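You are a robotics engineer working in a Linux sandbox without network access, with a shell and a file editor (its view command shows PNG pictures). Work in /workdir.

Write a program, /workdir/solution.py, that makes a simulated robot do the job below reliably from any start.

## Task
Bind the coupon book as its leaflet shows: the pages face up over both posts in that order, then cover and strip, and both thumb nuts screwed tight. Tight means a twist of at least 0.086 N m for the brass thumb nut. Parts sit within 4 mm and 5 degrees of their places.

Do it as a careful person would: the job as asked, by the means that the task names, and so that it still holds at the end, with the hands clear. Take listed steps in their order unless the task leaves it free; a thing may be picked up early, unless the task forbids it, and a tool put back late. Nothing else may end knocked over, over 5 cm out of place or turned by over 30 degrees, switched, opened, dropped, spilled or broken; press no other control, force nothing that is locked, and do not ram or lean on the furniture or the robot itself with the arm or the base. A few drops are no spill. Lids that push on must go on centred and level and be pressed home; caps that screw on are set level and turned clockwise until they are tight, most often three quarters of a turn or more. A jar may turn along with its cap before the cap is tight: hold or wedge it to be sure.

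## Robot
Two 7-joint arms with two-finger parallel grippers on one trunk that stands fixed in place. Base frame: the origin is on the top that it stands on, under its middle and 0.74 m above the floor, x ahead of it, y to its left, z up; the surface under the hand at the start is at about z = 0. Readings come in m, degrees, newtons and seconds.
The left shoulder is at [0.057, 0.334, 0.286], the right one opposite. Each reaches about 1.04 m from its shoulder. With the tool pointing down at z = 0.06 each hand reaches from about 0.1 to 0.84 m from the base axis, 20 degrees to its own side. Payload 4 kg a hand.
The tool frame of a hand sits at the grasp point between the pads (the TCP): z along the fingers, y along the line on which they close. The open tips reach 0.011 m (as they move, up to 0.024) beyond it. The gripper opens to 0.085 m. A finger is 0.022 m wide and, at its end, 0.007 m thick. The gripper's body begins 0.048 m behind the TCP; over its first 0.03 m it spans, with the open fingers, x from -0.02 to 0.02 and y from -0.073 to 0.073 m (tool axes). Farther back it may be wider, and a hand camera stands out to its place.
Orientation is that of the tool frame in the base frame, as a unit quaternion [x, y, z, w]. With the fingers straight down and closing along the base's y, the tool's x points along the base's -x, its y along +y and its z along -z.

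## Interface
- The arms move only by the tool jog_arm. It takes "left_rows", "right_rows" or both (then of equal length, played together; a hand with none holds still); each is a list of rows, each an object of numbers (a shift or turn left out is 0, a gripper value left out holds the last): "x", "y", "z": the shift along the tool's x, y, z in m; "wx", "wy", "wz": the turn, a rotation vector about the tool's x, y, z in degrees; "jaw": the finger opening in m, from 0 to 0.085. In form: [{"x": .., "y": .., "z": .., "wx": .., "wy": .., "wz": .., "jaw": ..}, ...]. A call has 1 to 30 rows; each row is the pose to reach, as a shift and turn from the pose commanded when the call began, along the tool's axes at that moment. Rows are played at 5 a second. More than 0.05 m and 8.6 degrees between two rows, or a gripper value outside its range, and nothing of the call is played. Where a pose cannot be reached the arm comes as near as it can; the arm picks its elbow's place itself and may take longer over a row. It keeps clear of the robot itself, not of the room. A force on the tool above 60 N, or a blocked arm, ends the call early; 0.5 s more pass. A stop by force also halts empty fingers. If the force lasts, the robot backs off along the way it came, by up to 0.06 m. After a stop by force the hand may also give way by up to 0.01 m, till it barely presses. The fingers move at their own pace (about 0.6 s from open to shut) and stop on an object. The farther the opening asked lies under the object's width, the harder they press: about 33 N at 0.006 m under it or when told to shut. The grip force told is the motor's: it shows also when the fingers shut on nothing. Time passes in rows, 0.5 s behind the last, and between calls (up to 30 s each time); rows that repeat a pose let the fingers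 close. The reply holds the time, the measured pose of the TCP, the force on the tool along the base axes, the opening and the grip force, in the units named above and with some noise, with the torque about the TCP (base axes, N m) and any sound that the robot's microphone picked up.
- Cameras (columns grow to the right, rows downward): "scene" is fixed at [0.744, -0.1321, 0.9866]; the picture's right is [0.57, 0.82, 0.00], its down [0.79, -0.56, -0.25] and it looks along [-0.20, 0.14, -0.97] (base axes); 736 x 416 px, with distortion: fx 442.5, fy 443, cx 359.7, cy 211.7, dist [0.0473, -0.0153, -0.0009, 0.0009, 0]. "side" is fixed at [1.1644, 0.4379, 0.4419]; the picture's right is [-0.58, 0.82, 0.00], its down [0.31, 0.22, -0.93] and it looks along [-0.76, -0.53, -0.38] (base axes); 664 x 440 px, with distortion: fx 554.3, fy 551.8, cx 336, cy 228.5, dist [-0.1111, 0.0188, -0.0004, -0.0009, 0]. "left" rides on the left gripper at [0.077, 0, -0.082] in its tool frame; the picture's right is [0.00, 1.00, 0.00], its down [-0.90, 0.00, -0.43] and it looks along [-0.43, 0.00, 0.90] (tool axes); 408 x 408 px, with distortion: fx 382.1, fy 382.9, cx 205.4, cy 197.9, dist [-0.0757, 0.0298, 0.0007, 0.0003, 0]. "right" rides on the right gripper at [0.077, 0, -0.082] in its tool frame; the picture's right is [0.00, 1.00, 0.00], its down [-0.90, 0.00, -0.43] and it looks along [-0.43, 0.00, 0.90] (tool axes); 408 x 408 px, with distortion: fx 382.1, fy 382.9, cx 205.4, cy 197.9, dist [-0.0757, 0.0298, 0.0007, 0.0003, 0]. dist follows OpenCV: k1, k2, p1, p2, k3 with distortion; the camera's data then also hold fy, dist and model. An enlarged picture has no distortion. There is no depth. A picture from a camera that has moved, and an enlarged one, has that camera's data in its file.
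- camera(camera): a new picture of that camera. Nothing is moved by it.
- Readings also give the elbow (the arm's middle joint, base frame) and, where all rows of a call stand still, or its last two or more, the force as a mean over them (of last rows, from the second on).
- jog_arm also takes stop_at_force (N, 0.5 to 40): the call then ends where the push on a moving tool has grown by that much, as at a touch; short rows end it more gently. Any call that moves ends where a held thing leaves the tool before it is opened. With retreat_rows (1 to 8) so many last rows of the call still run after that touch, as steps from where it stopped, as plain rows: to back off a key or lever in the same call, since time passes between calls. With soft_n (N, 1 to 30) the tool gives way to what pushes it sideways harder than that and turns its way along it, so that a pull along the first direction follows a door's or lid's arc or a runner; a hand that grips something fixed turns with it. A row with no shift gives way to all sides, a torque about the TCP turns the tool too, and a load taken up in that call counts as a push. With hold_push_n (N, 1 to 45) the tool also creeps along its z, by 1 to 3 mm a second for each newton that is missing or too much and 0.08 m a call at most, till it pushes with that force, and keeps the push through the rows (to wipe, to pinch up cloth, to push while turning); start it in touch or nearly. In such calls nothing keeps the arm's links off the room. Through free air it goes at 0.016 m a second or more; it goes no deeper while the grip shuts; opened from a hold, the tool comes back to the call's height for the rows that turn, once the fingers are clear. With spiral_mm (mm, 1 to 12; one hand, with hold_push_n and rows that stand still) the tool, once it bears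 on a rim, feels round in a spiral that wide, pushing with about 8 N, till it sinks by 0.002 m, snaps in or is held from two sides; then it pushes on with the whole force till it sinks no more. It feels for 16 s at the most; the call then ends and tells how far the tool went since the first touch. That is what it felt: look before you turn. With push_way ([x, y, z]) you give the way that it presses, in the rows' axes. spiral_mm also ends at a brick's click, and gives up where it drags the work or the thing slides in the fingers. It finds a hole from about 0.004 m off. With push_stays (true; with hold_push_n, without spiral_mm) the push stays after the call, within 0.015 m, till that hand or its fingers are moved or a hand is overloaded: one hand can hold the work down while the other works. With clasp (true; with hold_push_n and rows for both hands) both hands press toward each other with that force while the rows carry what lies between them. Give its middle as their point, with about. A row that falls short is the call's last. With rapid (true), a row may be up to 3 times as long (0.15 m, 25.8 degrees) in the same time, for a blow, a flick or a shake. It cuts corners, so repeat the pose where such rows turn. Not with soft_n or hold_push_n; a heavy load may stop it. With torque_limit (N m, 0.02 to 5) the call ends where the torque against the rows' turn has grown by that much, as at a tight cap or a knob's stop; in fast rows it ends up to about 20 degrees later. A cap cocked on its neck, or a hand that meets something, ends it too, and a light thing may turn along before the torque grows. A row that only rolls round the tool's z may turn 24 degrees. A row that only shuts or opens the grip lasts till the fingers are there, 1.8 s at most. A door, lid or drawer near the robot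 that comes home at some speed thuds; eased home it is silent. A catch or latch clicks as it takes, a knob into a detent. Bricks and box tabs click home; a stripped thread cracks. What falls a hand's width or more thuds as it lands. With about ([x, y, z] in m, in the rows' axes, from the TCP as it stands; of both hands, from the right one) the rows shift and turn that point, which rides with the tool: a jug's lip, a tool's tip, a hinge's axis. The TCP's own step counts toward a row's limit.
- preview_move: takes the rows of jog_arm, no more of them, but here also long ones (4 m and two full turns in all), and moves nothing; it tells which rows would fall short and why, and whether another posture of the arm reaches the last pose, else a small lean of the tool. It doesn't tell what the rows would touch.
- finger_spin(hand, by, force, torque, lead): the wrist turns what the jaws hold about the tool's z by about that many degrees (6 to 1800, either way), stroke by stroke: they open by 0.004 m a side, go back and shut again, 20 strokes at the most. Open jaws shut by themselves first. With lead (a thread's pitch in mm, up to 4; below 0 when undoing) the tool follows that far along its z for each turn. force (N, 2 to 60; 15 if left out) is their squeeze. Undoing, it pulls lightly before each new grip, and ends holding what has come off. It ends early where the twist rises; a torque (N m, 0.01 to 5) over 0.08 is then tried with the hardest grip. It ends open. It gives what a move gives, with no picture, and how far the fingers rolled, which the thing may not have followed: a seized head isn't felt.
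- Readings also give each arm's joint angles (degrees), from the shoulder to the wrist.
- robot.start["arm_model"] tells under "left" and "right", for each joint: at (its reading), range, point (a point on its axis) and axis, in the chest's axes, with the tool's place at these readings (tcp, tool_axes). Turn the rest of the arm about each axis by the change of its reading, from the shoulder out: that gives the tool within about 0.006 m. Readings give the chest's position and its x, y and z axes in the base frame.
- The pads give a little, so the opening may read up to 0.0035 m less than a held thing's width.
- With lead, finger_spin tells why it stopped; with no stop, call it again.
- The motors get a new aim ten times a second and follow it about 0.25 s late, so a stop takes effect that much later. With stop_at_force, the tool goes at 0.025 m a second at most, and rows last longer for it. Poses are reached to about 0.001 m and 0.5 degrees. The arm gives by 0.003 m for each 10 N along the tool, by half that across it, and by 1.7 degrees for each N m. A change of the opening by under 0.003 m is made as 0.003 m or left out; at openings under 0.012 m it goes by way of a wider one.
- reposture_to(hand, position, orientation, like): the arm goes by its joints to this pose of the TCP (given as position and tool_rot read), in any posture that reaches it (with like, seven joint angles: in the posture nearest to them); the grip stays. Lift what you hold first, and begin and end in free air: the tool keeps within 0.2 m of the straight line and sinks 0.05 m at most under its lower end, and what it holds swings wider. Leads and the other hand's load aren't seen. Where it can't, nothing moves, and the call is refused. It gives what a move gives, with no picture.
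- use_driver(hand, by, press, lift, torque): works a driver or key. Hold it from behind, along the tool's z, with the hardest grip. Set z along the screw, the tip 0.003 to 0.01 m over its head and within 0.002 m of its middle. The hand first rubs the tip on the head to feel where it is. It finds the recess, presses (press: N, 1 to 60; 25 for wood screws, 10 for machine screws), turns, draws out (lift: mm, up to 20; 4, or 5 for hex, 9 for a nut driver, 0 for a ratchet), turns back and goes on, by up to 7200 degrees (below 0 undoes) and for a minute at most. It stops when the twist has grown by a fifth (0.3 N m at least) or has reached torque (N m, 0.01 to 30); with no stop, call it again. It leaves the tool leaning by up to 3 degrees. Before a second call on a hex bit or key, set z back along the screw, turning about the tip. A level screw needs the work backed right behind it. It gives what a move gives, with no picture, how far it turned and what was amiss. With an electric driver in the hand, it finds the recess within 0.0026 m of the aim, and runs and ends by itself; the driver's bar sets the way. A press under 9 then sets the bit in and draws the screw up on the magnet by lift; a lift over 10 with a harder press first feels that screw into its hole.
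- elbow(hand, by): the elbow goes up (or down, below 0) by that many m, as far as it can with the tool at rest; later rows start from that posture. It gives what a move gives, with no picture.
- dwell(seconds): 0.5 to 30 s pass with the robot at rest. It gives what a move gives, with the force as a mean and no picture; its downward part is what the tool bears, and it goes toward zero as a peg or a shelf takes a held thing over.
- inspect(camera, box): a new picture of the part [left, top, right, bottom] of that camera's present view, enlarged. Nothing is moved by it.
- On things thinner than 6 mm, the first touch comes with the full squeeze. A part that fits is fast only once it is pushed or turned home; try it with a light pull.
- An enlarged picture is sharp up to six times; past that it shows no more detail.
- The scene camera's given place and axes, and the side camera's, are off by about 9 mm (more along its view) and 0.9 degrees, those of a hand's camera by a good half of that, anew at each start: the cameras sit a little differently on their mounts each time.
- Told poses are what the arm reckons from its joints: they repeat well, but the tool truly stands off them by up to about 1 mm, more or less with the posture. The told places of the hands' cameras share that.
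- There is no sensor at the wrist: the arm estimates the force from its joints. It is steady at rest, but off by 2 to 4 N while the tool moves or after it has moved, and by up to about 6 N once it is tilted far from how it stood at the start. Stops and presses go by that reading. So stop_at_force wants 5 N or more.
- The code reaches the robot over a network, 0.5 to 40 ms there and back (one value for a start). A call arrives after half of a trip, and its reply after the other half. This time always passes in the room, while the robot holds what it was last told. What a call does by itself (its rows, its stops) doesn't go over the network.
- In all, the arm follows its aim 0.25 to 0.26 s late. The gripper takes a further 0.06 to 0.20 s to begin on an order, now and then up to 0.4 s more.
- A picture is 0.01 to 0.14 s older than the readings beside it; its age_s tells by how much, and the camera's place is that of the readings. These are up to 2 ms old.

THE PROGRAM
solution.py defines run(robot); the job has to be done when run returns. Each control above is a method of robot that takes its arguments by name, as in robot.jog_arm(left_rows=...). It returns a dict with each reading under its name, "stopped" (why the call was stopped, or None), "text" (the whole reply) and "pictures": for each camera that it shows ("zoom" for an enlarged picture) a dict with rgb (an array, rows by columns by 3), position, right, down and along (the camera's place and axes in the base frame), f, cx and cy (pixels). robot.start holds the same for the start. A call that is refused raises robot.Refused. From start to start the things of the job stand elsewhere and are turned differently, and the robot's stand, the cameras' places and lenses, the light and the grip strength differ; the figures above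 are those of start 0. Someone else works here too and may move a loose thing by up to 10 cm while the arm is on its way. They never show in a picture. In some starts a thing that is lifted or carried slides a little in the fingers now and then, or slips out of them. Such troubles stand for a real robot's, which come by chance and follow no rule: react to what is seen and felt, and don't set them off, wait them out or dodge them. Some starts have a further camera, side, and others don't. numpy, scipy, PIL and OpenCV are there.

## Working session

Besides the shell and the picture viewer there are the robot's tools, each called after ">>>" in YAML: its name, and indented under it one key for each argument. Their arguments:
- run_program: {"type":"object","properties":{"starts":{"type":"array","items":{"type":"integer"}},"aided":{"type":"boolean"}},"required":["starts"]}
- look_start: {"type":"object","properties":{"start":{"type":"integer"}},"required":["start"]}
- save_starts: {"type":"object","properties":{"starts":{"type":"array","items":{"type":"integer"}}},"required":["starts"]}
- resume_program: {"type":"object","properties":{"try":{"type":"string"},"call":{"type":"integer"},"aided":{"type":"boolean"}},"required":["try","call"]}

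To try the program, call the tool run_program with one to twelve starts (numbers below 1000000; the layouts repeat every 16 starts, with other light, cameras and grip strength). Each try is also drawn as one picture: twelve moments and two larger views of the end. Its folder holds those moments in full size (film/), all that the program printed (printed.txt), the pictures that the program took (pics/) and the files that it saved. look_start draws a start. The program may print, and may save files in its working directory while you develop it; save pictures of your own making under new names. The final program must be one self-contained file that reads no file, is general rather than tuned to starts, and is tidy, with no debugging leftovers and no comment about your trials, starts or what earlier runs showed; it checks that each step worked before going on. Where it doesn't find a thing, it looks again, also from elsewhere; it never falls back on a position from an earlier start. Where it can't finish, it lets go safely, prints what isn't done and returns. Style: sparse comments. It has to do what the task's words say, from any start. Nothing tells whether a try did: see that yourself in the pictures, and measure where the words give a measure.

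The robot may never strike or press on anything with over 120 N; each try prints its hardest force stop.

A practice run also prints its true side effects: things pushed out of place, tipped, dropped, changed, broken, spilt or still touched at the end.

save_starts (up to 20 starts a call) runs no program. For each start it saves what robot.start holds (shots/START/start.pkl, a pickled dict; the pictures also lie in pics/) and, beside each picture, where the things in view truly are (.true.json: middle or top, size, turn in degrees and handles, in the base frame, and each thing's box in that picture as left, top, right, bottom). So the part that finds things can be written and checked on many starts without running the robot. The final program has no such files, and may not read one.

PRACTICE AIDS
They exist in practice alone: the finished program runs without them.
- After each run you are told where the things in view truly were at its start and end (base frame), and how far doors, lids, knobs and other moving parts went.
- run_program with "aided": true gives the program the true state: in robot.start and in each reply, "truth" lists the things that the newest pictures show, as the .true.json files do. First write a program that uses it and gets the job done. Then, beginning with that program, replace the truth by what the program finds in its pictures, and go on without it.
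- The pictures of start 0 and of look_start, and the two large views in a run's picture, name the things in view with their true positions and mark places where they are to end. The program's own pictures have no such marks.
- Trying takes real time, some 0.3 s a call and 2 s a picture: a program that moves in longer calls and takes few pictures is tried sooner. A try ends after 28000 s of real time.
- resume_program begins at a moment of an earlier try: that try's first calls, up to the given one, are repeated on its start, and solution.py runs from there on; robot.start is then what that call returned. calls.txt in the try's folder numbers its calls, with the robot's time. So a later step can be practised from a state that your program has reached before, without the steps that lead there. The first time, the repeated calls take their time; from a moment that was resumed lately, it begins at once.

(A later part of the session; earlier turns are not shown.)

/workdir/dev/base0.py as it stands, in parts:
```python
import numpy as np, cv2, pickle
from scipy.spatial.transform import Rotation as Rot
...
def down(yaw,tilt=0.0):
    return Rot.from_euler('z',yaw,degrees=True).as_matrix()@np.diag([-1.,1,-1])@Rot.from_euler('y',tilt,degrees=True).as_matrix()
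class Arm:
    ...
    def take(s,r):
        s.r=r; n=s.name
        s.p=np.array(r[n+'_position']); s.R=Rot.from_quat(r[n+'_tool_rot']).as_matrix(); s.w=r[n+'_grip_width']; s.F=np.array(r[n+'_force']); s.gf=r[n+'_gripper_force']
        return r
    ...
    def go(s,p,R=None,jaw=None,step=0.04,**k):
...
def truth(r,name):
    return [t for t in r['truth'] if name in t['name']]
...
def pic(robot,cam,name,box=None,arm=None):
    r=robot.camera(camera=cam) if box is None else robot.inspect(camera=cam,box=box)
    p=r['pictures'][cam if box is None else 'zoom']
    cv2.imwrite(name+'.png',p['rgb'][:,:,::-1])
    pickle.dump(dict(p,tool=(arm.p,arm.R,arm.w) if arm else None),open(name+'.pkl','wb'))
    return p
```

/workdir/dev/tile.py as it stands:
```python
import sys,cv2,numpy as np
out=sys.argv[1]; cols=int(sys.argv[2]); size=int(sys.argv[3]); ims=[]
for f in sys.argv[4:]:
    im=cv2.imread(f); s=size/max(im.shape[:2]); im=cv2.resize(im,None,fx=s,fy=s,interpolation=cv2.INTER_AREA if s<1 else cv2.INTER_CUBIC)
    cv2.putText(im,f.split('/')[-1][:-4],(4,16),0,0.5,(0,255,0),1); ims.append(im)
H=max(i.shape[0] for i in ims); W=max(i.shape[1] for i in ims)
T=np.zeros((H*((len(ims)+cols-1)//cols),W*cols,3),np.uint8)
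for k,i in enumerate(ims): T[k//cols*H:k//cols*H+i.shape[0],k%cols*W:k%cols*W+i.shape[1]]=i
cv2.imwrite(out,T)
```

View /workdir/t.png

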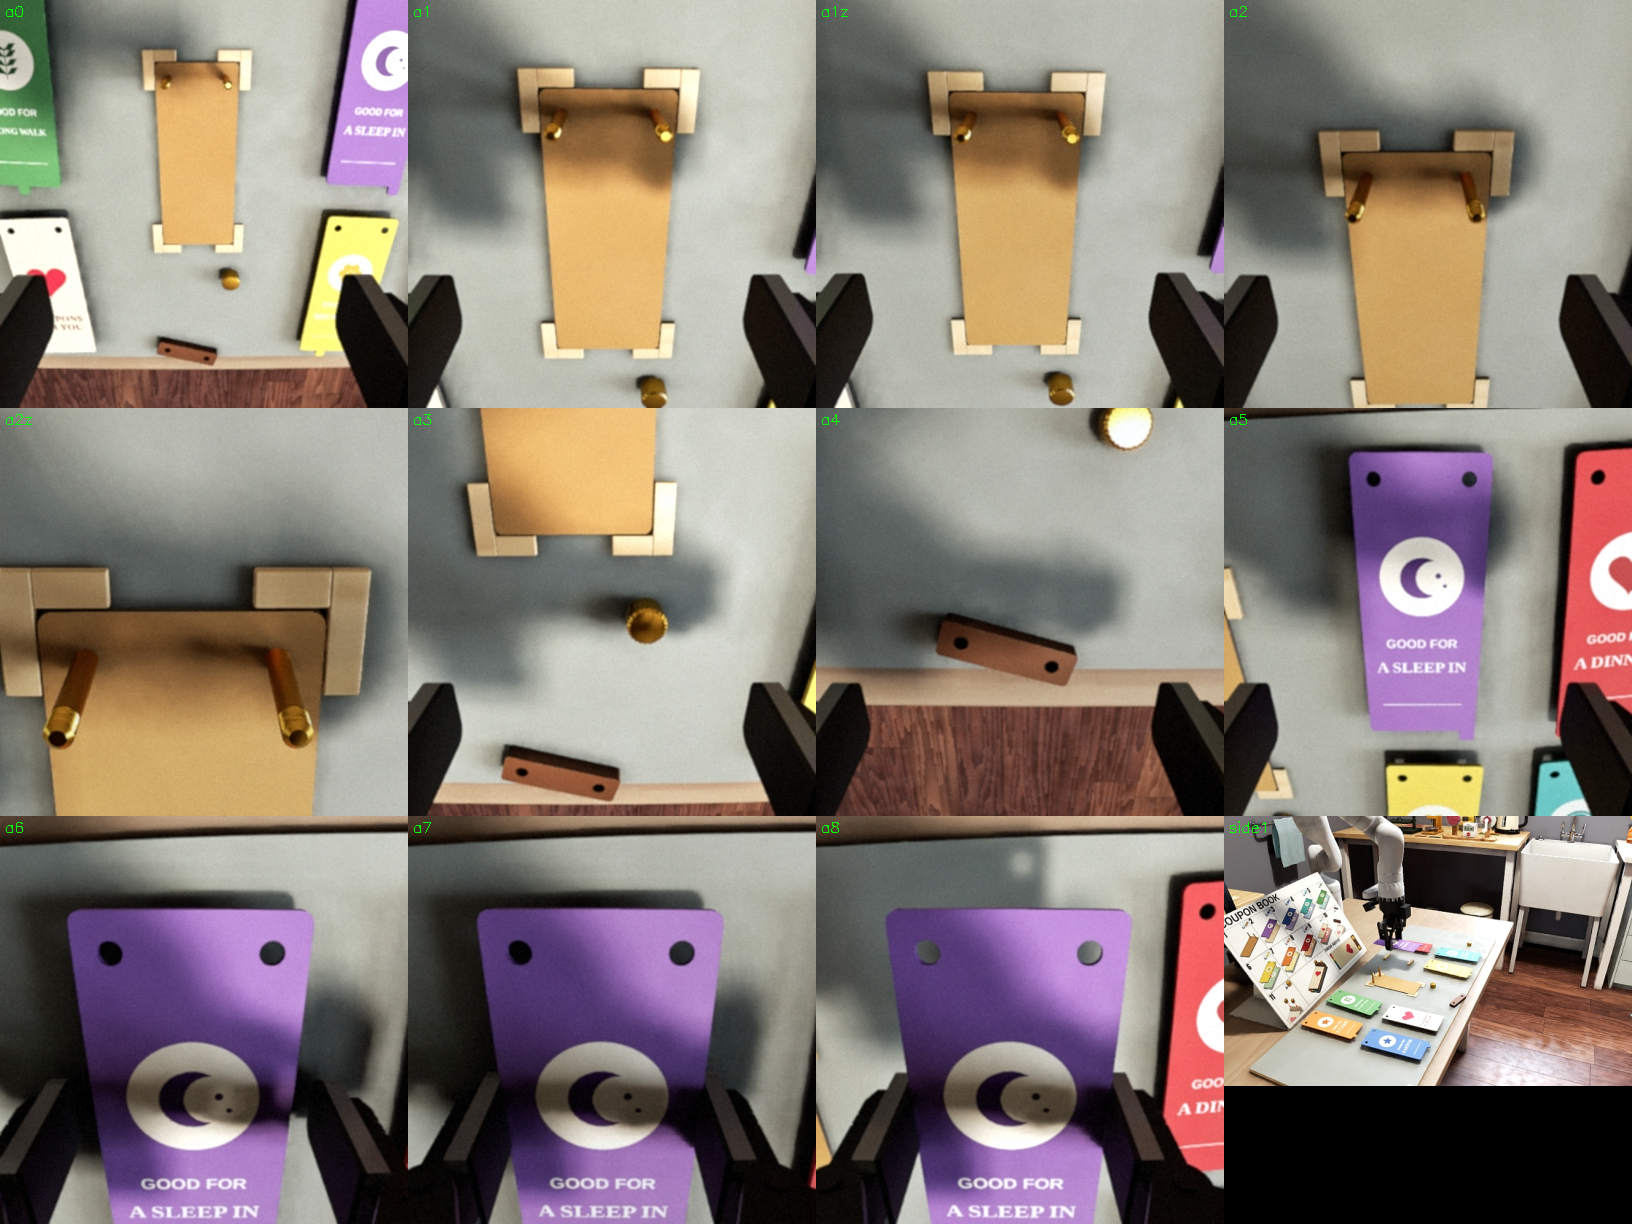

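```bash
cd /workdir; cat dev/base0.py > solution.py; cat >> solution.py <<'E'
def run(robot):
    L=Arm(robot,'left'); Rr=Arm(robot,'right')
    back=truth(robot.start,'back')[0]; psi=back['yaw']-90; c=np.array(back['centre'])
    for A,sg in ((Rr,-1),(L,1)):
        like=[-20,30,-45,96,-157,-72,-28] if sg>0 else [20,30,-45,96,-157,-72,-28]
        for like in ([[-20,30,-45,96,-157,-72,-28]] if sg>0 else [[-20,30,-45,96,-157,-72,-28]]):
            try:
                r=A.take(robot.reposture_to(hand=A.name,position=[0.45,sg*0.36,0.36],orientation=Rot.from_matrix(down(psi)).as_quat().tolist(),like=like))
                print(A.name,'repost',r['time_s'],A.p,r[A.name+'_joint angles'],r[A.name+'_elbow'],r['stopped'])
            except robot.Refused as e: print('refused',e)
    for A,sg in ((Rr,-1),(L,1)):
        for n in ['purple','blue','teal','green','yellow','orange','red','cover']:
            t=truth(robot.start,n)[0]; p=np.array(t['centre'])
            if (p[1]-c[1])*sg<-0.06 or np.hypot(p[0]-0.057,p[1]-sg*0.334)>0.69: continue
            A.go([p[0],p[1],0.12],down(psi)); print('   ',n,A.r[A.name+'_elbow'],A.r['time_s'])
            A.go([c[0],c[1],0.12],down(psi)); print('    back',A.r[A.name+'_elbow'])
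        for y in (-90,0,90,0):
            A.go([c[0],c[1],0.12],down(psi+y)); print('    roll',y,A.r[A.name+'_elbow'])
        A.go([0.45,sg*0.36,0.36])
E
```

```text
(no output)
```

>>> run_program:
  starts: [2,4]
  aided: true

```text
start 2: the program ran to its end; ended at 81 s after 28 calls; force stops 0; side effects: none; picture: runs/004_start2/film.png
truly, at the start (base frame, m): purple coupon page middle [0.389, 0.225, 0.019], turned 88.0 degrees; blue coupon page middle [0.555, -0.12, 0.019], turned 93.0 degrees; teal coupon page middle [0.556, 0.32, 0.019], turned 92.0 degrees; green coupon page middle [0.388, -0.025, 0.019], turned 87.0 degrees; yellow coupon page middle [0.556, 0.225, 0.019], turned 87.0 degrees; orange coupon page middle [0.388, -0.12, 0.019], turned 92.0 degrees; red coupon page middle [0.389, 0.32, 0.019], turned 93.0 degrees; cream heart cover middle [0.552, -0.025, 0.02], turned 92.0 degrees; walnut binding strip middle [0.628, 0.089, 0.013], turned 73.0 degrees; brass thumb nut middle [0.543, 0.127, 0.015], turned -4.0 degrees; brass thumb nut middle [0.564, 0.41, 0.015], turned 165.0 degrees; coupon book leaflet middle [0.176, 0.037, 0.133], turned 95.0 degrees; coupon book back middle [0.44, 0.1, 0.027], turned 90.0 degrees; coupon book board middle [0.47, 0.1, 0.009], turned 90.0 degrees
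truly, at the end (base frame, m): purple coupon page middle [0.389, 0.225, 0.019], turned 88.0 degrees; blue coupon page middle [0.555, -0.12, 0.019], turned 93.0 degrees; teal coupon page middle [0.556, 0.32, 0.019], turned 92.0 degrees; green coupon page middle [0.388, -0.025, 0.019], turned 87.0 degrees; yellow coupon page middle [0.556, 0.225, 0.019], turned 87.0 degrees; orange coupon page middle [0.388, -0.12, 0.019], turned 92.0 degrees; red coupon page middle [0.389, 0.32, 0.019], turned 93.0 degrees; cream heart cover middle [0.552, -0.025, 0.02], turned 92.0 degrees; walnut binding strip middle [0.628, 0.089, 0.013], turned 73.0 degrees; brass thumb nut middle [0.543, 0.127, 0.015], turned -4.0 degrees; brass thumb nut middle [0.564, 0.41, 0.015], turned 165.0 degrees; coupon book back middle [0.44, 0.1, 0.027], turned 90.0 degrees; coupon book board middle [0.47, 0.1, 0.009], turned 90.0 degrees
r [-0.23 -0.11  0.11] F [-0.3 -0.5 -1.4] w 0.0852 0.1 None [-13.3, 27.4, -41.4, 119.9, -153.3, -42.1, -45.3]
    purple [0.2432, 0.381, 0.6609] 54.4
left go [0.44 0.1  0.12] -> [0.4405 0.099  0.1205] rot err [0.11 0.11 0.11] F [ 0.9 -0.5 -1.5] w 0.0852 0.0 None [6.4, 37.0, -38.0, 101.5, -151.5, -51.4, -57.2]
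    back [0.309, 0.3091, 0.6239]
left go [0.556 0.32  0.12 ] -> [0.5567 0.321  0.1197] rot err [-0.34  0.11  0.  ] F [ 0.2 -0.1 -2.3] w 0.0852 0.0 None [-22.3, 42.8, -38.8, 91.0, -149.7, -56.9, -25.9]
    teal [0.319, 0.4439, 0.5971] 57.8
left go [0.44 0.1  0.12] -> [0.4392 0.0988 0.1196] rot err [ 0.34  0.   -0.34] F [-0.1  0.3 -3.7] w 0.0852 0.1 None [6.3, 37.3, -38.5, 101.7, -150.9, -51.5, -57.5]
    back [0.311, 0.3089, 0.6229]
left go [0.556 0.225 0.12 ] -> [0.5565 0.2261 0.1195] rot err [-0.23 -0.34  0.11] F [ 0.1 -1.5 -2. ] w 0.0852 0.0 None [-10.7, 44.1, -38.5, 88.4, -149.8, -58.5, -36.1]
    yellow [0.3439, 0.3911, 0.591] 61.3
left go [0.44 0.1  0.12] -> [0.4386 0.1006 0.1194] rot err [0.46 0.46 0.23] F [ 0.4  0.5 -4.7] w 0.0852 0.2 None [6.4, 37.0, -38.4, 102.2, -150.4, -51.1, -58.6]
    back [0.3091, 0.309, 0.6239]
left go [0.389 0.32  0.12 ] -> [0.3902 0.3199 0.1183] rot err [-0.57 -0.23 -0.46] F [ 0.3  1.6 -2.7] w 0.0852 0.0 None [-31.9, 27.0, -43.9, 122.4, -152.3, -41.1, -29.9]
    red [0.2153, 0.4351, 0.6629] 64.5
left go [0.44 0.1  0.12] -> [0.4406 0.0996 0.1191] rot err [ 0.23 -0.11  0.34] F [ 0.2 -0.1 -4.6] w 0.0852 0.0 None [5.9, 37.6, -38.8, 101.3, -150.7, -51.8, -57.9]
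    back [0.3128, 0.311, 0.622]
left go [0.44 0.1  0.12] -> [0.441  0.1005 0.1197] rot err [-0.    0.16 -0.16] F [ 0.6  0.5 -0.9] w 0.0852 0.2 None [-5.6, 47.3, -61.4, 101.3, -132.8, -61.3, 17.2]
    roll -90 [0.363, 0.3681, 0.5751]
left go [0.44 0.1  0.12] -> [0.44   0.1002 0.1204] rot err [0.23 0.   0.34] F [ 1.3  0.8 -1.6] w 0.0852 0.0 None [6.1, 37.2, -38.5, 101.5, -151.1, -51.7, -57.7]
    roll 0 [0.31, 0.31, 0.623]
left go [0.44 0.1  0.12] -> [0.44   0.0994 0.1205] rot err [-0.   -0.16 -0.32] F [ 2.  0. -2.] w 0.0852 0.2 None [14.1, 33.8, -25.2, 101.9, -161.7, -48.4, -137.6]
    roll 90 [0.2859, 0.279, 0.637]
left go [0.44 0.1  0.12] -> [0.4394 0.0998 0.1197] rot err [0.   0.34 0.  ] F [ 0.   0.  -2.7] w 0.0852 0.1 None [0.5, 40.6, -48.4, 101.9, -143.0, -54.4, -64.6]
    roll 0 [0.33, 0.335, 0.608]
left go [0.45 0.36 0.36] -> [0.4509 0.3604 0.3601] rot err [-0.11 -0.    0.  ] F [-0.1  1.3 -3.5] w 0.0852 0.1 None [-50.1, 21.3, -66.1, 83.4, -160.6, -87.4, -15.3]

start 4: the program ran to its end; ended at 98 s after 32 calls; force stops 0; side effects: none; picture: runs/004_start4/film.png
truly, at the start (base frame, m): purple coupon page middle [0.328, 0.01, 0.019], turned 133.0 degrees; blue coupon page middle [0.69, -0.116, 0.019], turned 138.0 degrees; teal coupon page middle [0.379, 0.195, 0.019], turned 137.0 degrees; green coupon page middle [0.505, -0.167, 0.019], turned 132.0 degrees; yellow coupon page middle [0.446, 0.128, 0.019], turned 132.0 degrees; orange coupon page middle [0.572, -0.234, 0.019], turned 137.0 degrees; red coupon page middle [0.26, 0.077, 0.019], turned 138.0 degrees; cream heart cover middle [0.62, -0.051, 0.02], turned 137.0 degrees; walnut binding strip middle [0.566, 0.033, 0.013], turned 59.0 degrees; brass thumb nut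 middle [0.553, 0.099, 0.015], turned -169.0 degrees; brass thumb nut middle [0.695, 0.011, 0.006], turned 146.0 degrees; coupon book leaflet middle [0.241, -0.183, 0.133], turned 135.0 degrees; coupon book back middle [0.453, -0.042, 0.027], turned 135.0 degrees; coupon book board middle [0.474, -0.021, 0.009], turned 135.0 degrees
truly, at the end (base frame, m): purple coupon page middle [0.328, 0.01, 0.019], turned 133.0 degrees; blue coupon page middle [0.69, -0.116, 0.019], turned 138.0 degrees; teal coupon page middle [0.379, 0.195, 0.019], turned 137.0 degrees; green coupon page middle [0.505, -0.167, 0.019], turned 132.0 degrees; yellow coupon page middle [0.446, 0.128, 0.019], turned 132.0 degrees; orange coupon page middle [0.572, -0.234, 0.019], turned 137.0 degrees; red coupon page middle [0.26, 0.077, 0.019], turned 138.0 degrees; cream heart cover middle [0.62, -0.051, 0.02], turned 137.0 degrees; walnut binding strip middle [0.566, 0.033, 0.013], turned 59.0 degrees; brass thumb nut middle [0.553, 0.099, 0.015], turned -169.0 degrees; brass thumb nut middle [0.695, 0.011, 0.006], turned 146.0 degrees; coupon book leaflet middle [0.241, -0.183, 0.133], turned 135.0 degrees
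54.5, -41.5, -94.2]
    teal [0.2431, 0.356, 0.6641] 68.5
left go [ 0.453 -0.042  0.12 ] -> [ 0.4536 -0.0409  0.1213] rot err [-0.02 -0.26  0.03] F [ 0.8 -0.7  0.5] w 0.0852 0.0 None [24.7, 46.1, -33.8, 81.0, -153.0, -61.0, -108.5]
    back [0.3359, 0.21, 0.5798]
left go [0.446 0.128 0.12 ] -> [0.4471 0.1281 0.1197] rot err [ 0.04 -0.11 -0.08] F [ 1.7 -0.8  0. ] w 0.0852 0.0 None [3.3, 35.7, -36.2, 103.3, -153.3, -49.8, -96.9]
    yellow [0.3021, 0.3229, 0.6299] 72.8
left go [ 0.453 -0.042  0.12 ] -> [ 0.4523 -0.0429  0.1192] rot err [ 0.17  0.19 -0.23] F [ 3.7 -2.5 -0.6] w 0.0852 0.0 None [25.5, 46.3, -33.3, 80.7, -152.8, -61.3, -108.8]
    back [0.3351, 0.206, 0.579]
left go [0.26  0.077 0.12 ] -> [0.2592 0.0753 0.1191] rot err [ 0.17  0.19 -0.23] F [ 1.1 -1.2 -0.8] w 0.0852 0.1 None [21.8, 24.7, -39.3, 123.7, -155.2, -39.5, -122.9]
    red [0.222, 0.2721, 0.6702] 76.7
left go [ 0.453 -0.042  0.12 ] -> [ 0.4535 -0.0396  0.121 ] rot err [-0.23 -0.34  0.28] F [2.3 0.9 0.2] w 0.0852 0.1 None [24.1, 46.1, -34.5, 81.4, -152.4, -60.8, -109.2]
    back [0.337, 0.2129, 0.5799]
left go [ 0.62  -0.051  0.12 ] -> [ 0.6192 -0.0505  0.1202] rot err [ 0.04 -0.11  0.18] F [ 1.2 -1.  -0.6] w 0.0852 0.1 None [25.1, 64.3, -32.9, 39.3, -150.5, -81.8, -90.7]
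    cover [0.4052, 0.1751, 0.472] 80.7
left go [ 0.453 -0.042  0.12 ] -> [ 0.4543 -0.0424  0.1189] rot err [ 0.11  0.04 -0.08] F [0. 0. 1.] w 0.0852 0.1 None [24.4, 46.9, -35.3, 80.6, -151.2, -61.6, -109.7]
    back [0.3399, 0.21, 0.5759]
left go [ 0.453 -0.042  0.12 ] -> [ 0.4524 -0.042   0.1203] rot err [-0.11  0.04  0.08] F [ 0.5 -2.1 -1.9] w 0.0852 0.0 None [15.7, 53.9, -55.5, 80.8, -134.5, -69.0, -31.5]
    roll -90 [0.3871, 0.2469, 0.5379]
left go [ 0.453 -0.042  0.12 ] -> [ 0.4538 -0.0419  0.1205] rot err [ 0.08  0.41 -0.08] F [ 3.3 -2.1 -0.6] w 0.0852 0.1 None [24.9, 46.5, -34.4, 80.7, -151.8, -61.6, -109.4]
    roll 0 [0.3371, 0.2081, 0.5781]
left go [ 0.453 -0.042  0.12 ] -> [ 0.4536 -0.0414  0.1202] rot err [ 0.26  0.02 -6.44] F [ 2.2 -1.6 -0.9] w 0.0852 0.0 None [39.5, 41.7, -6.4, 81.6, -175.1, -57.0, -175.4]
    roll 90 [0.2788, 0.156, 0.601]
left go [ 0.453 -0.042  0.12 ] -> [ 0.453  -0.0414  0.1204] rot err [-0.42 -0.18 -0.08] F [ 0.6 -0.8 -0.4] w 0.0852 0.0 None [24.2, 46.3, -34.9, 81.5, -151.8, -60.7, -109.5]
    roll 0 [0.3379, 0.212, 0.5791]
left go [0.45 0.36 0.36] -> [0.449  0.3585 0.3616] rot err [0.11 0.04 0.11] F [ 1.1 -2.2  0.8] w 0.0852 0.0 None [-35.7, 14.2, -41.0, 83.7, -170.9, -85.4, -50.1]
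```

```bash
cd /workdir; for s in 2 4; do head -22 runs/004_start$s/printed.txt | sed -E 's/rot err.*None//' | cut -c1-160; done
```

```text
right repost 11.4 [ 0.45   -0.3603  0.3601] [-40.1, 15.8, -47.7, 83.6, -168.4, -85.7, -7.2] [0.1401, -0.4071, 0.6919] None
left repost 22.5 [0.4502 0.3598 0.3596] [-40.7, 16.2, -49.2, 83.5, -167.5, -85.8, -8.3] [0.1411, 0.409, 0.6911] None
right go [ 0.555 -0.12   0.12 ] -> [ 0.5553 -0.1209  0.1202]  [2.0, 47.2, -38.3, 81.7, -149.1, -61.8, -46.0]
    blue [0.3662, -0.3261, 0.5749] 25.6
right go [0.44 0.1  0.12] -> [0.4412 0.0998 0.1184]  [30.6, 51.1, -36.6, 72.6, -149.4, -66.1, -69.3]
    back [0.343, -0.17, 0.553]
right go [ 0.388 -0.025  0.12 ] -> [ 0.3878 -0.0235  0.1205]  [17.6, 38.0, -39.5, 100.7, -150.1, -52.4, -70.0]
    green [0.3061, -0.259, 0.6202] 29.7
right go [0.44 0.1  0.12] -> [0.4396 0.0999 0.1195]  [30.3, 51.0, -37.2, 72.8, -149.2, -66.2, -69.4]
    back [0.3438, -0.1719, 0.553]
right go [ 0.388 -0.12   0.12 ] -> [ 0.3878 -0.1203  0.1193]  [2.4, 32.4, -42.4, 112.5, -150.3, -45.9, -61.4]
    orange [0.2819, -0.3279, 0.6429] 32.7
right go [0.44 0.1  0.12] -> [0.4411 0.1004 0.1189]  [30.3, 51.5, -37.5, 72.1, -148.8, -66.8, -69.5]
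    back [0.345, -0.171, 0.5511]
right go [ 0.552 -0.025  0.12 ] -> [ 0.5516 -0.0252  0.1199]  [13.5, 51.5, -37.6, 71.8, -148.8, -66.5, -52.6]
    cover [0.379, -0.2602, 0.5512] 35.9
right go [0.44 0.1  0.12] -> [0.4404 0.0996 0.1203]  [30.5, 50.7, -36.9, 73.1, -149.0, -65.8, -69.8]
    back [0.3419, -0.1722, 0.555]
right go [0.44 0.1  0.12] -> [0.4392 0.1008 0.1199]  [36.9, 48.0, -23.0, 72.5, -161.2, -63.6, -151.5]
    roll -90 [0.312, -0.148, 0.569]
right go [0.44 0.1  0.12] -> [0.441  0.0998 0.1201]  [27.2, 53.1, -44.3, 72.8, -143.2, -68.1, -73.0]
    roll 0 [0.3599, -0.184, 0.5421]
right repost 11.4 [ 0.45   -0.3601  0.36  ] [-47.8, 19.7, -61.5, 83.4, -162.7, -87.0, 32.1] [0.145, -0.437, 0.6839] None
left repost 25.7 [0.4501 0.3599 0.36  ] [-34.8, 14.1, -39.8, 84.0, -170.9, -85.0, -49.9] [0.1369, 0.3922, 0.695] None
right go [0.328 0.01  0.12 ] -> [0.3284 0.0107 0.1207]  [21.8, 38.6, -45.8, 103.5, -145.9, -52.8, -38.1]
    purple [0.303, -0.2401, 0.618] 28.7
right go [ 0.453 -0.042  0.12 ] -> [ 0.454  -0.0421  0.1198]  [9.1, 44.3, -45.6, 92.6, -144.4, -58.6, -20.9]
    back [0.3481, -0.2909, 0.59]
right go [ 0.69  -0.116  0.12 ] -> [ 0.69   -0.1152  0.1211]  [6.2, 64.6, -43.4, 43.4, -141.2, -82.1, 10.3]
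    blue [0.4371, -0.2969, 0.4701] 32.1
right go [ 0.453 -0.042  0.12 ] -> [ 0.4524 -0.043   0.1187]  [9.5, 43.9, -45.3, 93.5, -143.7, -57.9, -21.7]
    back [0.3462, -0.29, 0.592]
right go [ 0.505 -0.167  0.12 ] -> [ 0.5057 -0.1657  0.1197]  [-8.1, 43.6, -47.1, 95.2, -143.4, -57.8, -6.4]
    green [0.3431, -0.378, 0.594] 36.0
right go [ 0.453 -0.042  0.12 ] -> [ 0.453  -0.0434  0.12  ]  [8.9, 44.3, -46.0, 92.9, -144.1, -58.6, -21.0]
    back [0.3481, -0.2918, 0.5899]
right go [ 0.572 -0.234  0.12 ] -> [ 0.5722 -0.2322  0.1206]  [-14.8, 48.4, -46.9, 85.1, -142.3, -63.2, 5.1]
    orange [0.3589, -0.417, 0.5689] 40.5
right go [ 0.453 -0.042  0.12 ] -> [ 0.4529 -0.0436  0.1192]  [8.7, 44.5, -46.3, 92.9, -143.7, -58.6, -21.3]
    back [0.349, -0.293, 0.589]
right go [ 0.62  -0.051  0.12 ] -> [ 0.6197 -0.051   0.1212]  [9.6, 59.1, -44.2, 58.1, -141.6, -75.5, -2.2]
    cover [0.415, -0.2782, 0.5059] 45.3
right go [ 0.453 -0.042  0.12 ] -> [ 0.4528 -0.0415  0.1198]  [9.1, 44.4, -46.0, 92.8, -143.9, -58.5, -21.4]
    back [0.348, -0.2909, 0.5901]
```

```bash
cd /workdir; sed -i 's/^import numpy as np, cv2, pickle/import numpy as np, cv2, pickle, builtins\n_LF=open("log.txt","w")\ndef print(*a): builtins.print(*a,file=_LF,flush=True)/' dev/base0.py; cat dev/base0.py > solution.py; cat >> solution.py <<'E'
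FULL=[0,0,408,408]
def run(robot):
    L=Arm(robot,'left'); Rr=Arm(robot,'right')
    T=robot.start['truth']; pickle.dump(T,open('truth.pkl','wb'))
    back=truth(robot.start,'back')[0]; psi=back['yaw']-90; c=np.array(back['centre'])
    for A,sg in ((Rr,-1),(L,1)):
        A.go([A.p[0],A.p[1],0.38])
        r=A.take(robot.reposture_to(hand=A.name,position=[0.3,sg*0.58,0.38],orientation=Rot.from_matrix(down(sg*45)).as_quat().tolist(),like=[-40,15,-45,85,-160,-85,0]))
        print(A.name,'repost',r['time_s'],A.p,r[A.name+'_joint angles'],r[A.name+'_elbow'],r['stopped'])
    pic(robot,'scene','s_full',[0,0,736,416])
    def arm_for(p): return L if p[1]>0 else Rr
    def still(A):
        p=A.p.copy(); A.take(robot.dwell(seconds=0.5)); print('   settle',(A.p-p)*1000)
    for A,sg in ((Rr,-1),(L,1)):
        A.go([0.5,sg*0.3,0.38],down(psi))
        first=True
        for n in ['purple','blue','teal','green','yellow','orange','red','cover']:
            t=truth(robot.start,n)[0]; p=np.array(t['centre'])
            if arm_for(p) is not A: continue
            A.go([p[0],p[1],0.13],down(psi)); still(A); pic(robot,A.name,n,FULL,A)
            if first:
                first=False
                for i,(y,z,dx,dy) in enumerate(((-80,0.13,0,0),(80,0.13,0,0),(0,0.13,0.0,0.05),(0,0.07,0,0))):
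                    A.go(np.array([p[0],p[1],z])+down(psi)@[dx,dy,0],down(psi+y)); still(A); pic(robot,A.name,f'cal_{A.name}_{n}_{i}',FULL,A)
        for i,(dx,z,box) in enumerate(((0,0.13,FULL),(0.015,0.075,FULL),(0.015,0.075,[100,0,308,208]),(0.07,0.075,[100,100,308,308]))):
            A.go(np.array([c[0],c[1],z])+down(psi)@[dx,0,0],down(psi)); still(A); pic(robot,A.name,f'back_{A.name}_{i}',box,A)
        for k,t in enumerate(truth(robot.start,'strip')+truth(robot.start,'nut')):
            p=np.array(t['centre'])
            if arm_for(p) is not A: continue
            for i,(y,z,dx,box) in enumerate(((0,0.11,0,FULL),(0,0.075,-0.02,[124,124,284,284]),(80,0.075,0.02,[124,200,284,360]),(-80,0.075,-0.06,[124,0,284,160]))):
                A.go(np.array([p[0],p[1],z])+down(psi+y)@[dx,0,0],down(psi+y)); still(A); pic(robot,A.name,f'small{k}_{i}',box,A)
            A.go(A.p+[0,0,0.05],down(psi))
        A.go([0.5,sg*0.3,0.38],down(psi)); A.go([0.3,sg*0.58,0.38],down(sg*45))
E
```

```text
(no output)
```

>>> run_program:
  starts: [15,10,5,4]
  aided: true

```text
start 15: the program ran to its end; ended at 180 s after 135 calls; force stops 0; side effects: none; picture: runs/005_start15/film.png
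truly, at the start (base frame, m): purple coupon page middle [0.389, 0.225, 0.019], turned 88.0 degrees; blue coupon page middle [0.555, -0.12, 0.019], turned 93.0 degrees; teal coupon page middle [0.556, 0.32, 0.019], turned 92.0 degrees; green coupon page middle [0.388, -0.025, 0.019], turned 87.0 degrees; yellow coupon page middle [0.556, 0.225, 0.019], turned 87.0 degrees; orange coupon page middle [0.388, -0.12, 0.019], turned 92.0 degrees; red coupon page middle [0.389, 0.32, 0.019], turned 93.0 degrees; cream heart cover middle [0.552, -0.025, 0.02], turned 92.0 degrees; walnut binding strip middle [0.657, 0.073, 0.008], turned -85.0 degrees; brass thumb nut middle [0.656, -0.011, 0.007], turned 86.0 degrees; brass thumb nut middle [0.57, 0.168, 0.015], turned -98.0 degrees; coupon book leaflet middle [0.178, 0.017, 0.133], turned 94.0 degrees; coupon book back middle [0.44, 0.1, 0.027], turned 90.0 degrees; coupon book board middle [0.47, 0.1, 0.009], turned 90.0 degrees
truly, at the end (base frame, m): purple coupon page middle [0.389, 0.225, 0.019], turned 88.0 degrees; blue coupon page middle [0.555, -0.12, 0.019], turned 93.0 degrees; teal coupon page middle [0.556, 0.32, 0.019], turned 92.0 degrees; green coupon page middle [0.388, -0.025, 0.019], turned 87.0 degrees; yellow coupon page middle [0.556, 0.225, 0.019], turned 87.0 degrees; orange coupon page middle [0.388, -0.12, 0.019], turned 92.0 degrees; red coupon page middle [0.389, 0.32, 0.019], turned 93.0 degrees; cream heart cover middle [0.552, -0.025, 0.02], turned 92.0 degrees; walnut binding strip middle [0.657, 0.073, 0.008], turned -85.0 degrees; brass thumb nut middle [0.656, -0.011, 0.007], turned 86.0 degrees; brass thumb nut middle [0.57, 0.168, 0.015], turned -98.0 degrees

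start 10: the program ran to its end; ended at 190 s after 135 calls; force stops 0; side effects: none; picture: runs/005_start10/film.png
truly, at the start (base frame, m): purple coupon page middle [0.504, 0.167, 0.019], turned 43.0 degrees; blue coupon page middle [0.379, -0.195, 0.019], turned 48.0 degrees; teal coupon page middle [0.69, 0.116, 0.019], turned 47.0 degrees; green coupon page middle [0.328, -0.01, 0.019], turned 42.0 degrees; yellow coupon page middle [0.622, 0.049, 0.019], turned 42.0 degrees; orange coupon page middle [0.261, -0.077, 0.019], turned 47.0 degrees; red coupon page middle [0.572, 0.235, 0.019], turned 48.0 degrees; cream heart cover middle [0.443, -0.125, 0.02], turned 47.0 degrees; walnut binding strip middle [0.549, -0.141, 0.013], turned 153.0 degrees; brass thumb nut middle [0.602, -0.035, 0.015], turned -38.0 degrees; brass thumb nut middle [0.606, -0.102, 0.007], turned 42.0 degrees; coupon book leaflet middle [0.222, 0.252, 0.133], turned 45.0 degrees; coupon book back middle [0.453, 0.042, 0.027], turned 45.0 degrees; coupon book board middle [0.474, 0.021, 0.009], turned 45.0 degrees
truly, at the end (base frame, m): purple coupon page middle [0.504, 0.167, 0.019], turned 43.0 degrees; blue coupon page middle [0.379, -0.195, 0.019], turned 48.0 degrees; teal coupon page middle [0.69, 0.116, 0.019], turned 47.0 degrees; green coupon page middle [0.328, -0.01, 0.019], turned 42.0 degrees; yellow coupon page middle [0.622, 0.049, 0.019], turned 42.0 degrees; orange coupon page middle [0.261, -0.077, 0.019], turned 47.0 degrees; red coupon page middle [0.572, 0.235, 0.019], turned 48.0 degrees; cream heart cover middle [0.443, -0.125, 0.02], turned 47.0 degrees; walnut binding strip middle [0.549, -0.141, 0.013], turned 153.0 degrees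; brass thumb nut middle [0.602, -0.035, 0.015], turned -38.0 degrees; brass thumb nut middle [0.606, -0.102, 0.007], turned 42.0 degrees; old order card middle [-0.025, 0.548, 0.161], turned 48.0 degrees; spare card middle [-0.045, 0.569, 0.164], turned 47.0 degrees; spare card middle [-0.049, 0.565, 0.163], turned 44.0 degrees; spare card middle [-0.051, 0.568, 0.164], turned 34.0 degrees

start 5: the program ran to its end; ended at 186 s after 135 calls; force stops 0; side effects: none; picture: runs/005_start5/film.png
truly, at the start (base frame, m): purple coupon page middle [0.504, 0.167, 0.019], turned 43.0 degrees; blue coupon page middle [0.379, -0.195, 0.019], turned 48.0 degrees; teal coupon page middle [0.69, 0.116, 0.019], turned 47.0 degrees; green coupon page middle [0.328, -0.01, 0.019], turned 42.0 degrees; yellow coupon page middle [0.622, 0.049, 0.019], turned 42.0 degrees; orange coupon page middle [0.261, -0.077, 0.019], turned 47.0 degrees; red coupon page middle [0.572, 0.235, 0.019], turned 48.0 degrees; cream heart cover middle [0.443, -0.125, 0.02], turned 47.0 degrees; walnut binding strip middle [0.601, -0.104, 0.008], turned 48.0 degrees; brass thumb nut middle [0.383, -0.281, 0.015], turned -104.0 degrees; brass thumb nut middle [0.462, -0.068, 0.015], turned 109.0 degrees; coupon book leaflet middle [0.269, 0.238, 0.133], turned 48.0 degrees; coupon book board middle [0.474, 0.021, 0.009], turned 45.0 degrees; coupon book back middle [0.453, 0.042, 0.027], turned 45.0 degrees
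truly, at the end (base frame, m): purple coupon page middle [0.504, 0.167, 0.019], turned 43.0 degrees; blue coupon page middle [0.379, -0.195, 0.019], turned 48.0 degrees; teal coupon page middle [0.69, 0.116, 0.019], turned 47.0 degrees; green coupon page middle [0.328, -0.01, 0.019], turned 42.0 degrees; yellow coupon page middle [0.622, 0.049, 0.019], turned 42.0 degrees; orange coupon page middle [0.261, -0.077, 0.019], turned 47.0 degrees; red coupon page middle [0.572, 0.235, 0.019], turned 48.0 degrees; cream heart cover middle [0.443, -0.125, 0.02], turned 47.0 degrees; walnut binding strip middle [0.601, -0.104, 0.008], turned 48.0 degrees; brass thumb nut middle [0.383, -0.281, 0.015], turned -104.0 degrees; brass thumb nut middle [0.462, -0.068, 0.015], turned 109.0 degrees; spare card middle [-0.045, 0.569, 0.164], turned 47.0 degrees; spare card middle [-0.051, 0.568, 0.164], turned 34.0 degrees

start 4: the program ran to its end; ended at 185 s after 135 calls; force stops 0; side effects: none; picture: runs/005_start4/film.png
truly, at the start (base frame, m): purple coupon page middle [0.328, 0.01, 0.019], turned 133.0 degrees; blue coupon page middle [0.69, -0.116, 0.019], turned 138.0 degrees; teal coupon page middle [0.379, 0.195, 0.019], turned 137.0 degrees; green coupon page middle [0.505, -0.167, 0.019], turned 132.0 degrees; yellow coupon page middle [0.446, 0.128, 0.019], turned 132.0 degrees; orange coupon page middle [0.572, -0.234, 0.019], turned 137.0 degrees; red coupon page middle [0.26, 0.077, 0.019], turned 138.0 degrees; cream heart cover middle [0.62, -0.051, 0.02], turned 137.0 degrees; walnut binding strip middle [0.566, 0.033, 0.013], turned 59.0 degrees; brass thumb nut middle [0.553, 0.099, 0.015], turned -169.0 degrees; brass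 thumb nut middle [0.695, 0.011, 0.006], turned 146.0 degrees; coupon book leaflet middle [0.241, -0.183, 0.133], turned 135.0 degrees; coupon book back middle [0.453, -0.042, 0.027], turned 135.0 degrees; coupon book board middle [0.474, -0.021, 0.009], turned 135.0 degrees
truly, at the end (base frame, m): purple coupon page middle [0.328, 0.01, 0.019], turned 133.0 degrees; blue coupon page middle [0.69, -0.116, 0.019], turned 138.0 degrees; teal coupon page middle [0.379, 0.195, 0.019], turned 137.0 degrees; green coupon page middle [0.505, -0.167, 0.019], turned 132.0 degrees; yellow coupon page middle [0.446, 0.128, 0.019], turned 132.0 degrees; orange coupon page middle [0.572, -0.234, 0.019], turned 137.0 degrees; red coupon page middle [0.26, 0.077, 0.019], turned 138.0 degrees; cream heart cover middle [0.62, -0.051, 0.02], turned 137.0 degrees; walnut binding strip middle [0.566, 0.033, 0.013], turned 59.0 degrees; brass thumb nut middle [0.553, 0.099, 0.015], turned -169.0 degrees; brass thumb nut middle [0.695, 0.011, 0.006], turned 146.0 degrees; sleeved sticker pack middle [0.195, -0.767, 0.162], turned 135.0 degrees; sleeved sticker pack middle [0.279, -0.852, 0.162], turned 135.0 degrees; old order card middle [-0.053, -0.52, 0.161], turned 138.0 degrees; spare card middle [-0.073, -0.546, 0.164], turned 124.0 degrees; spare card middle [-0.074, -0.54, 0.164], turned 137.0 degrees
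```

```bash
cd /workdir; ls runs; head -40 runs/*start15/log.txt | cut -c1-170; cd runs/005_start15; python3 ../../dev/tile.py /workdir/t.png 4 400 small*.png
```

```text
002_start1
003_start2
004_start2
004_start4
005_start10
005_start15
005_start4
005_start5
right go [0.3759 0.0016 0.38  ] -> [0.376  0.0017 0.3798] rot err [0.11 0.11 0.  ] F [-1.6 -0.3 -1.3] w 0.0853 0.0 None [45.7, 19.9, -0.7, 68.7, 0.2, 91.3, 133.6]
right repost 15.4 [ 0.2996 -0.5799  0.3798] [-80.8, 6.7, -39.3, 87.6, -175.7, -87.2, -3.7] [0.0609, -0.3761, 0.704] None
left go [0.4638 0.4218 0.38  ] -> [0.4634 0.422  0.3802] rot err [0. 0. 0.] F [-1.1  0.2  0.5] w 0.0853 0.2 None [22.4, 16.4, 49.7, 78.7, -12.5, 90.4, -154.0]
left repost 28.4 [0.2998 0.5796 0.3799] [-82.3, 7.1, -41.3, 87.4, -175.2, -87.3, -3.9] [0.0591, 0.3781, 0.7041] None
right go [ 0.5  -0.3   0.38] -> [ 0.5    -0.299   0.3809] rot err [ 0.11 -0.23  0.11] F [ 0.4 -1.  -2.1] w 0.0853 0.1 None [-29.3, 26.3, -56.7, 70.4, -158.4, -94.2, -22.7
right go [ 0.555 -0.12   0.13 ] -> [ 0.5559 -0.1203  0.1297] rot err [-0.11  0.    0.  ] F [-0.7 -0.2 -0.8] w 0.0853 0.2 None [-1.0, 48.8, -45.6, 80.8, -143.7, -65.6, -49
   settle [-0.3 -0.4  0.4]
right go [ 0.555 -0.12   0.13 ] -> [ 0.5554 -0.12    0.1301] rot err [-0.01  0.16 -0.02] F [-0.7 -0.8 -1.8] w 0.0853 0.2 None [7.4, 43.7, -28.0, 81.1, -158.0, -60.7, -119
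   settle [0.  0.1 0.1]
right go [ 0.555 -0.12   0.13 ] -> [ 0.5551 -0.1199  0.1298] rot err [ 0.01  0.16 -0.14] F [-1.6 -0.1 -1.1] w 0.0853 0.1 None [-7.5, 56.7, -63.6, 80.8, -128.9, -73.6, 20.
   settle [-0.2  0.2  0.5]
right go [ 0.555 -0.07   0.13 ] -> [ 0.5547 -0.0705  0.1297] rot err [-0.34 -0.11  0.  ] F [-1.4 -1.7 -0.9] w 0.0853 0.1 None [5.1, 51.4, -46.2, 75.6, -142.5, -68.6, -53.
   settle [ 0.  -0.2 -0.2]
right go [ 0.555 -0.12   0.07 ] -> [ 0.555  -0.1191  0.07  ] rot err [0.34 0.11 0.23] F [-0.4  0.4 -1.3] w 0.0853 0.1 None [-0.8, 53.8, -44.3, 84.3, -139.0, -58.6, -53.2]
   settle [-0.1 -0.3  0.1]
right go [ 0.388 -0.025  0.13 ] -> [ 0.3882 -0.025   0.1297] rot err [0.11 0.23 0.11] F [ 0.  0. -1.] w 0.0853 0.1 None [12.0, 40.2, -48.9, 100.3, -144.1, -56.2, -74.9]
   settle [ 0.2  0.2 -0.2]
right go [ 0.388 -0.12   0.13 ] -> [ 0.3882 -0.12    0.1301] rot err [ 0.34 -0.11  0.23] F [ 0.9  1.7 -0.8] w 0.0853 0.1 None [-3.0, 34.8, -51.5, 111.1, -145.2, -50.9, -6
   settle [0.3 0.3 0. ]
right go [ 0.552 -0.025  0.13 ] -> [ 0.5517 -0.0243  0.13  ] rot err [-0.23  0.11  0.11] F [ 0.3 -0.1 -1.9] w 0.0853 0.1 None [11.0, 53.3, -45.3, 70.6, -142.6, -70.6, -56
   settle [-0.2 -0.4  0.2]
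right go [0.44 0.1  0.13] -> [0.4412 0.0998 0.13  ] rot err [-0.11 -0.34  0.11] F [-0.6  0.8 -1.4] w 0.0853 0.0 None [27.3, 52.7, -44.6, 71.5, -143.7, -70.0, -72.3]
   settle [ 0.1 -0.1 -0.1]
right go [0.425 0.1   0.075] -> [0.4244 0.1002 0.0744] rot err [ 0.    0.11 -0.11] F [-0.3  0.4 -0.7] w 0.0853 0.1 None [28.5, 55.2, -42.3, 77.9, -140.9, -61.6, -77.1]
   settle [0.1 0.  0.4]
right go [0.425 0.1   0.075] -> [0.4245 0.1002 0.0748] rot err [ 0.11  0.23 -0.11] F [-0.1  0.7 -0.9] w 0.0853 0.0 None [28.4, 55.2, -42.4, 77.9, -141.0, -61.6, -77.1]
   settle [0. 0. 0.]
right go [0.37  0.1   0.075] -> [0.3706 0.0992 0.076 ] rot err [-0.34  0.11 -0.11] F [-0.1  0.1  0. ] w 0.0853 0.1 None [31.2, 51.9, -42.3, 85.5, -141.2, -58.3, -83.8]
   settle [ 0.2  0.3 -0.2]
right go [ 0.656 -0.011  0.11 ] -> [ 0.6558 -0.0097  0.1085] rot err [ 0.11 -0.46  0.11] F [-1.2  1.3 -1. ] w 0.0853 0.0 None [16.9, 67.2, -43.1, 39.2, -141.0, -83.2, -42
   settle [ 0.3 -0.2  0.5]
right go [ 0.676 -0.011  0.075] -> [ 0.6761 -0.0105  0.0747] rot err [0.46 0.   0.11] F [ 0.6  0.9 -0.9] w 0.0853 0.1 None [17.4, 71.5, -42.6, 34.9, -139.9, -81.8, -40.2]
   settle [ 0.2 -0.3  0.1]
right go [ 0.6525 -0.0307  0.075 ] -> [ 0.6526 -0.0302  0.0744] rot err [-0.03 -0.32 -0.14] F [ 0.1 -0.5 -0.7] w 0.0853 0.1 None [11.1, 70.2, -54.3, 47.0, -129.0, -80.4, 
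   settle [ 0.1 -0.5  0.2]
right go [ 0.6664 -0.0701  0.075 ] -> [ 0.6658 -0.0698  0.0759] rot err [-0.16 -0.01 -0.02] F [-2.2  0.6 -1.2] w 0.0853 0.0 None [13.3, 63.4, -28.8, 49.3, -153.2, -72.6, 
   settle [ 0.3 -0.2  0. ]
right go [ 0.6661 -0.07    0.1259] -> [ 0.6661 -0.0702  0.1254] rot err [0.11 0.34 0.46] F [-0.7  1.2 -2.6] w 0.0853 0.0 None [9.4, 63.4, -44.6, 46.4, -140.5, -81.0, -40.
right go [ 0.5  -0.3   0.38] -> [ 0.4987 -0.2988  0.3814] rot err [ 0.    0.11 -0.34] F [-0.8  1.  -2.3] w 0.0853 0.1 None [-29.7, 26.0, -57.2, 70.9, -158.2, -94.0, -23.3
right go [ 0.3  -0.58  0.38] -> [ 0.2996 -0.5799  0.3802] rot err [ 0.02 -0.26 -0.13] F [ 0.9  0.1 -1. ] w 0.0853 0.1 None [-81.0, 7.1, -39.7, 87.2, -175.5, -87.6, -3.7]
```

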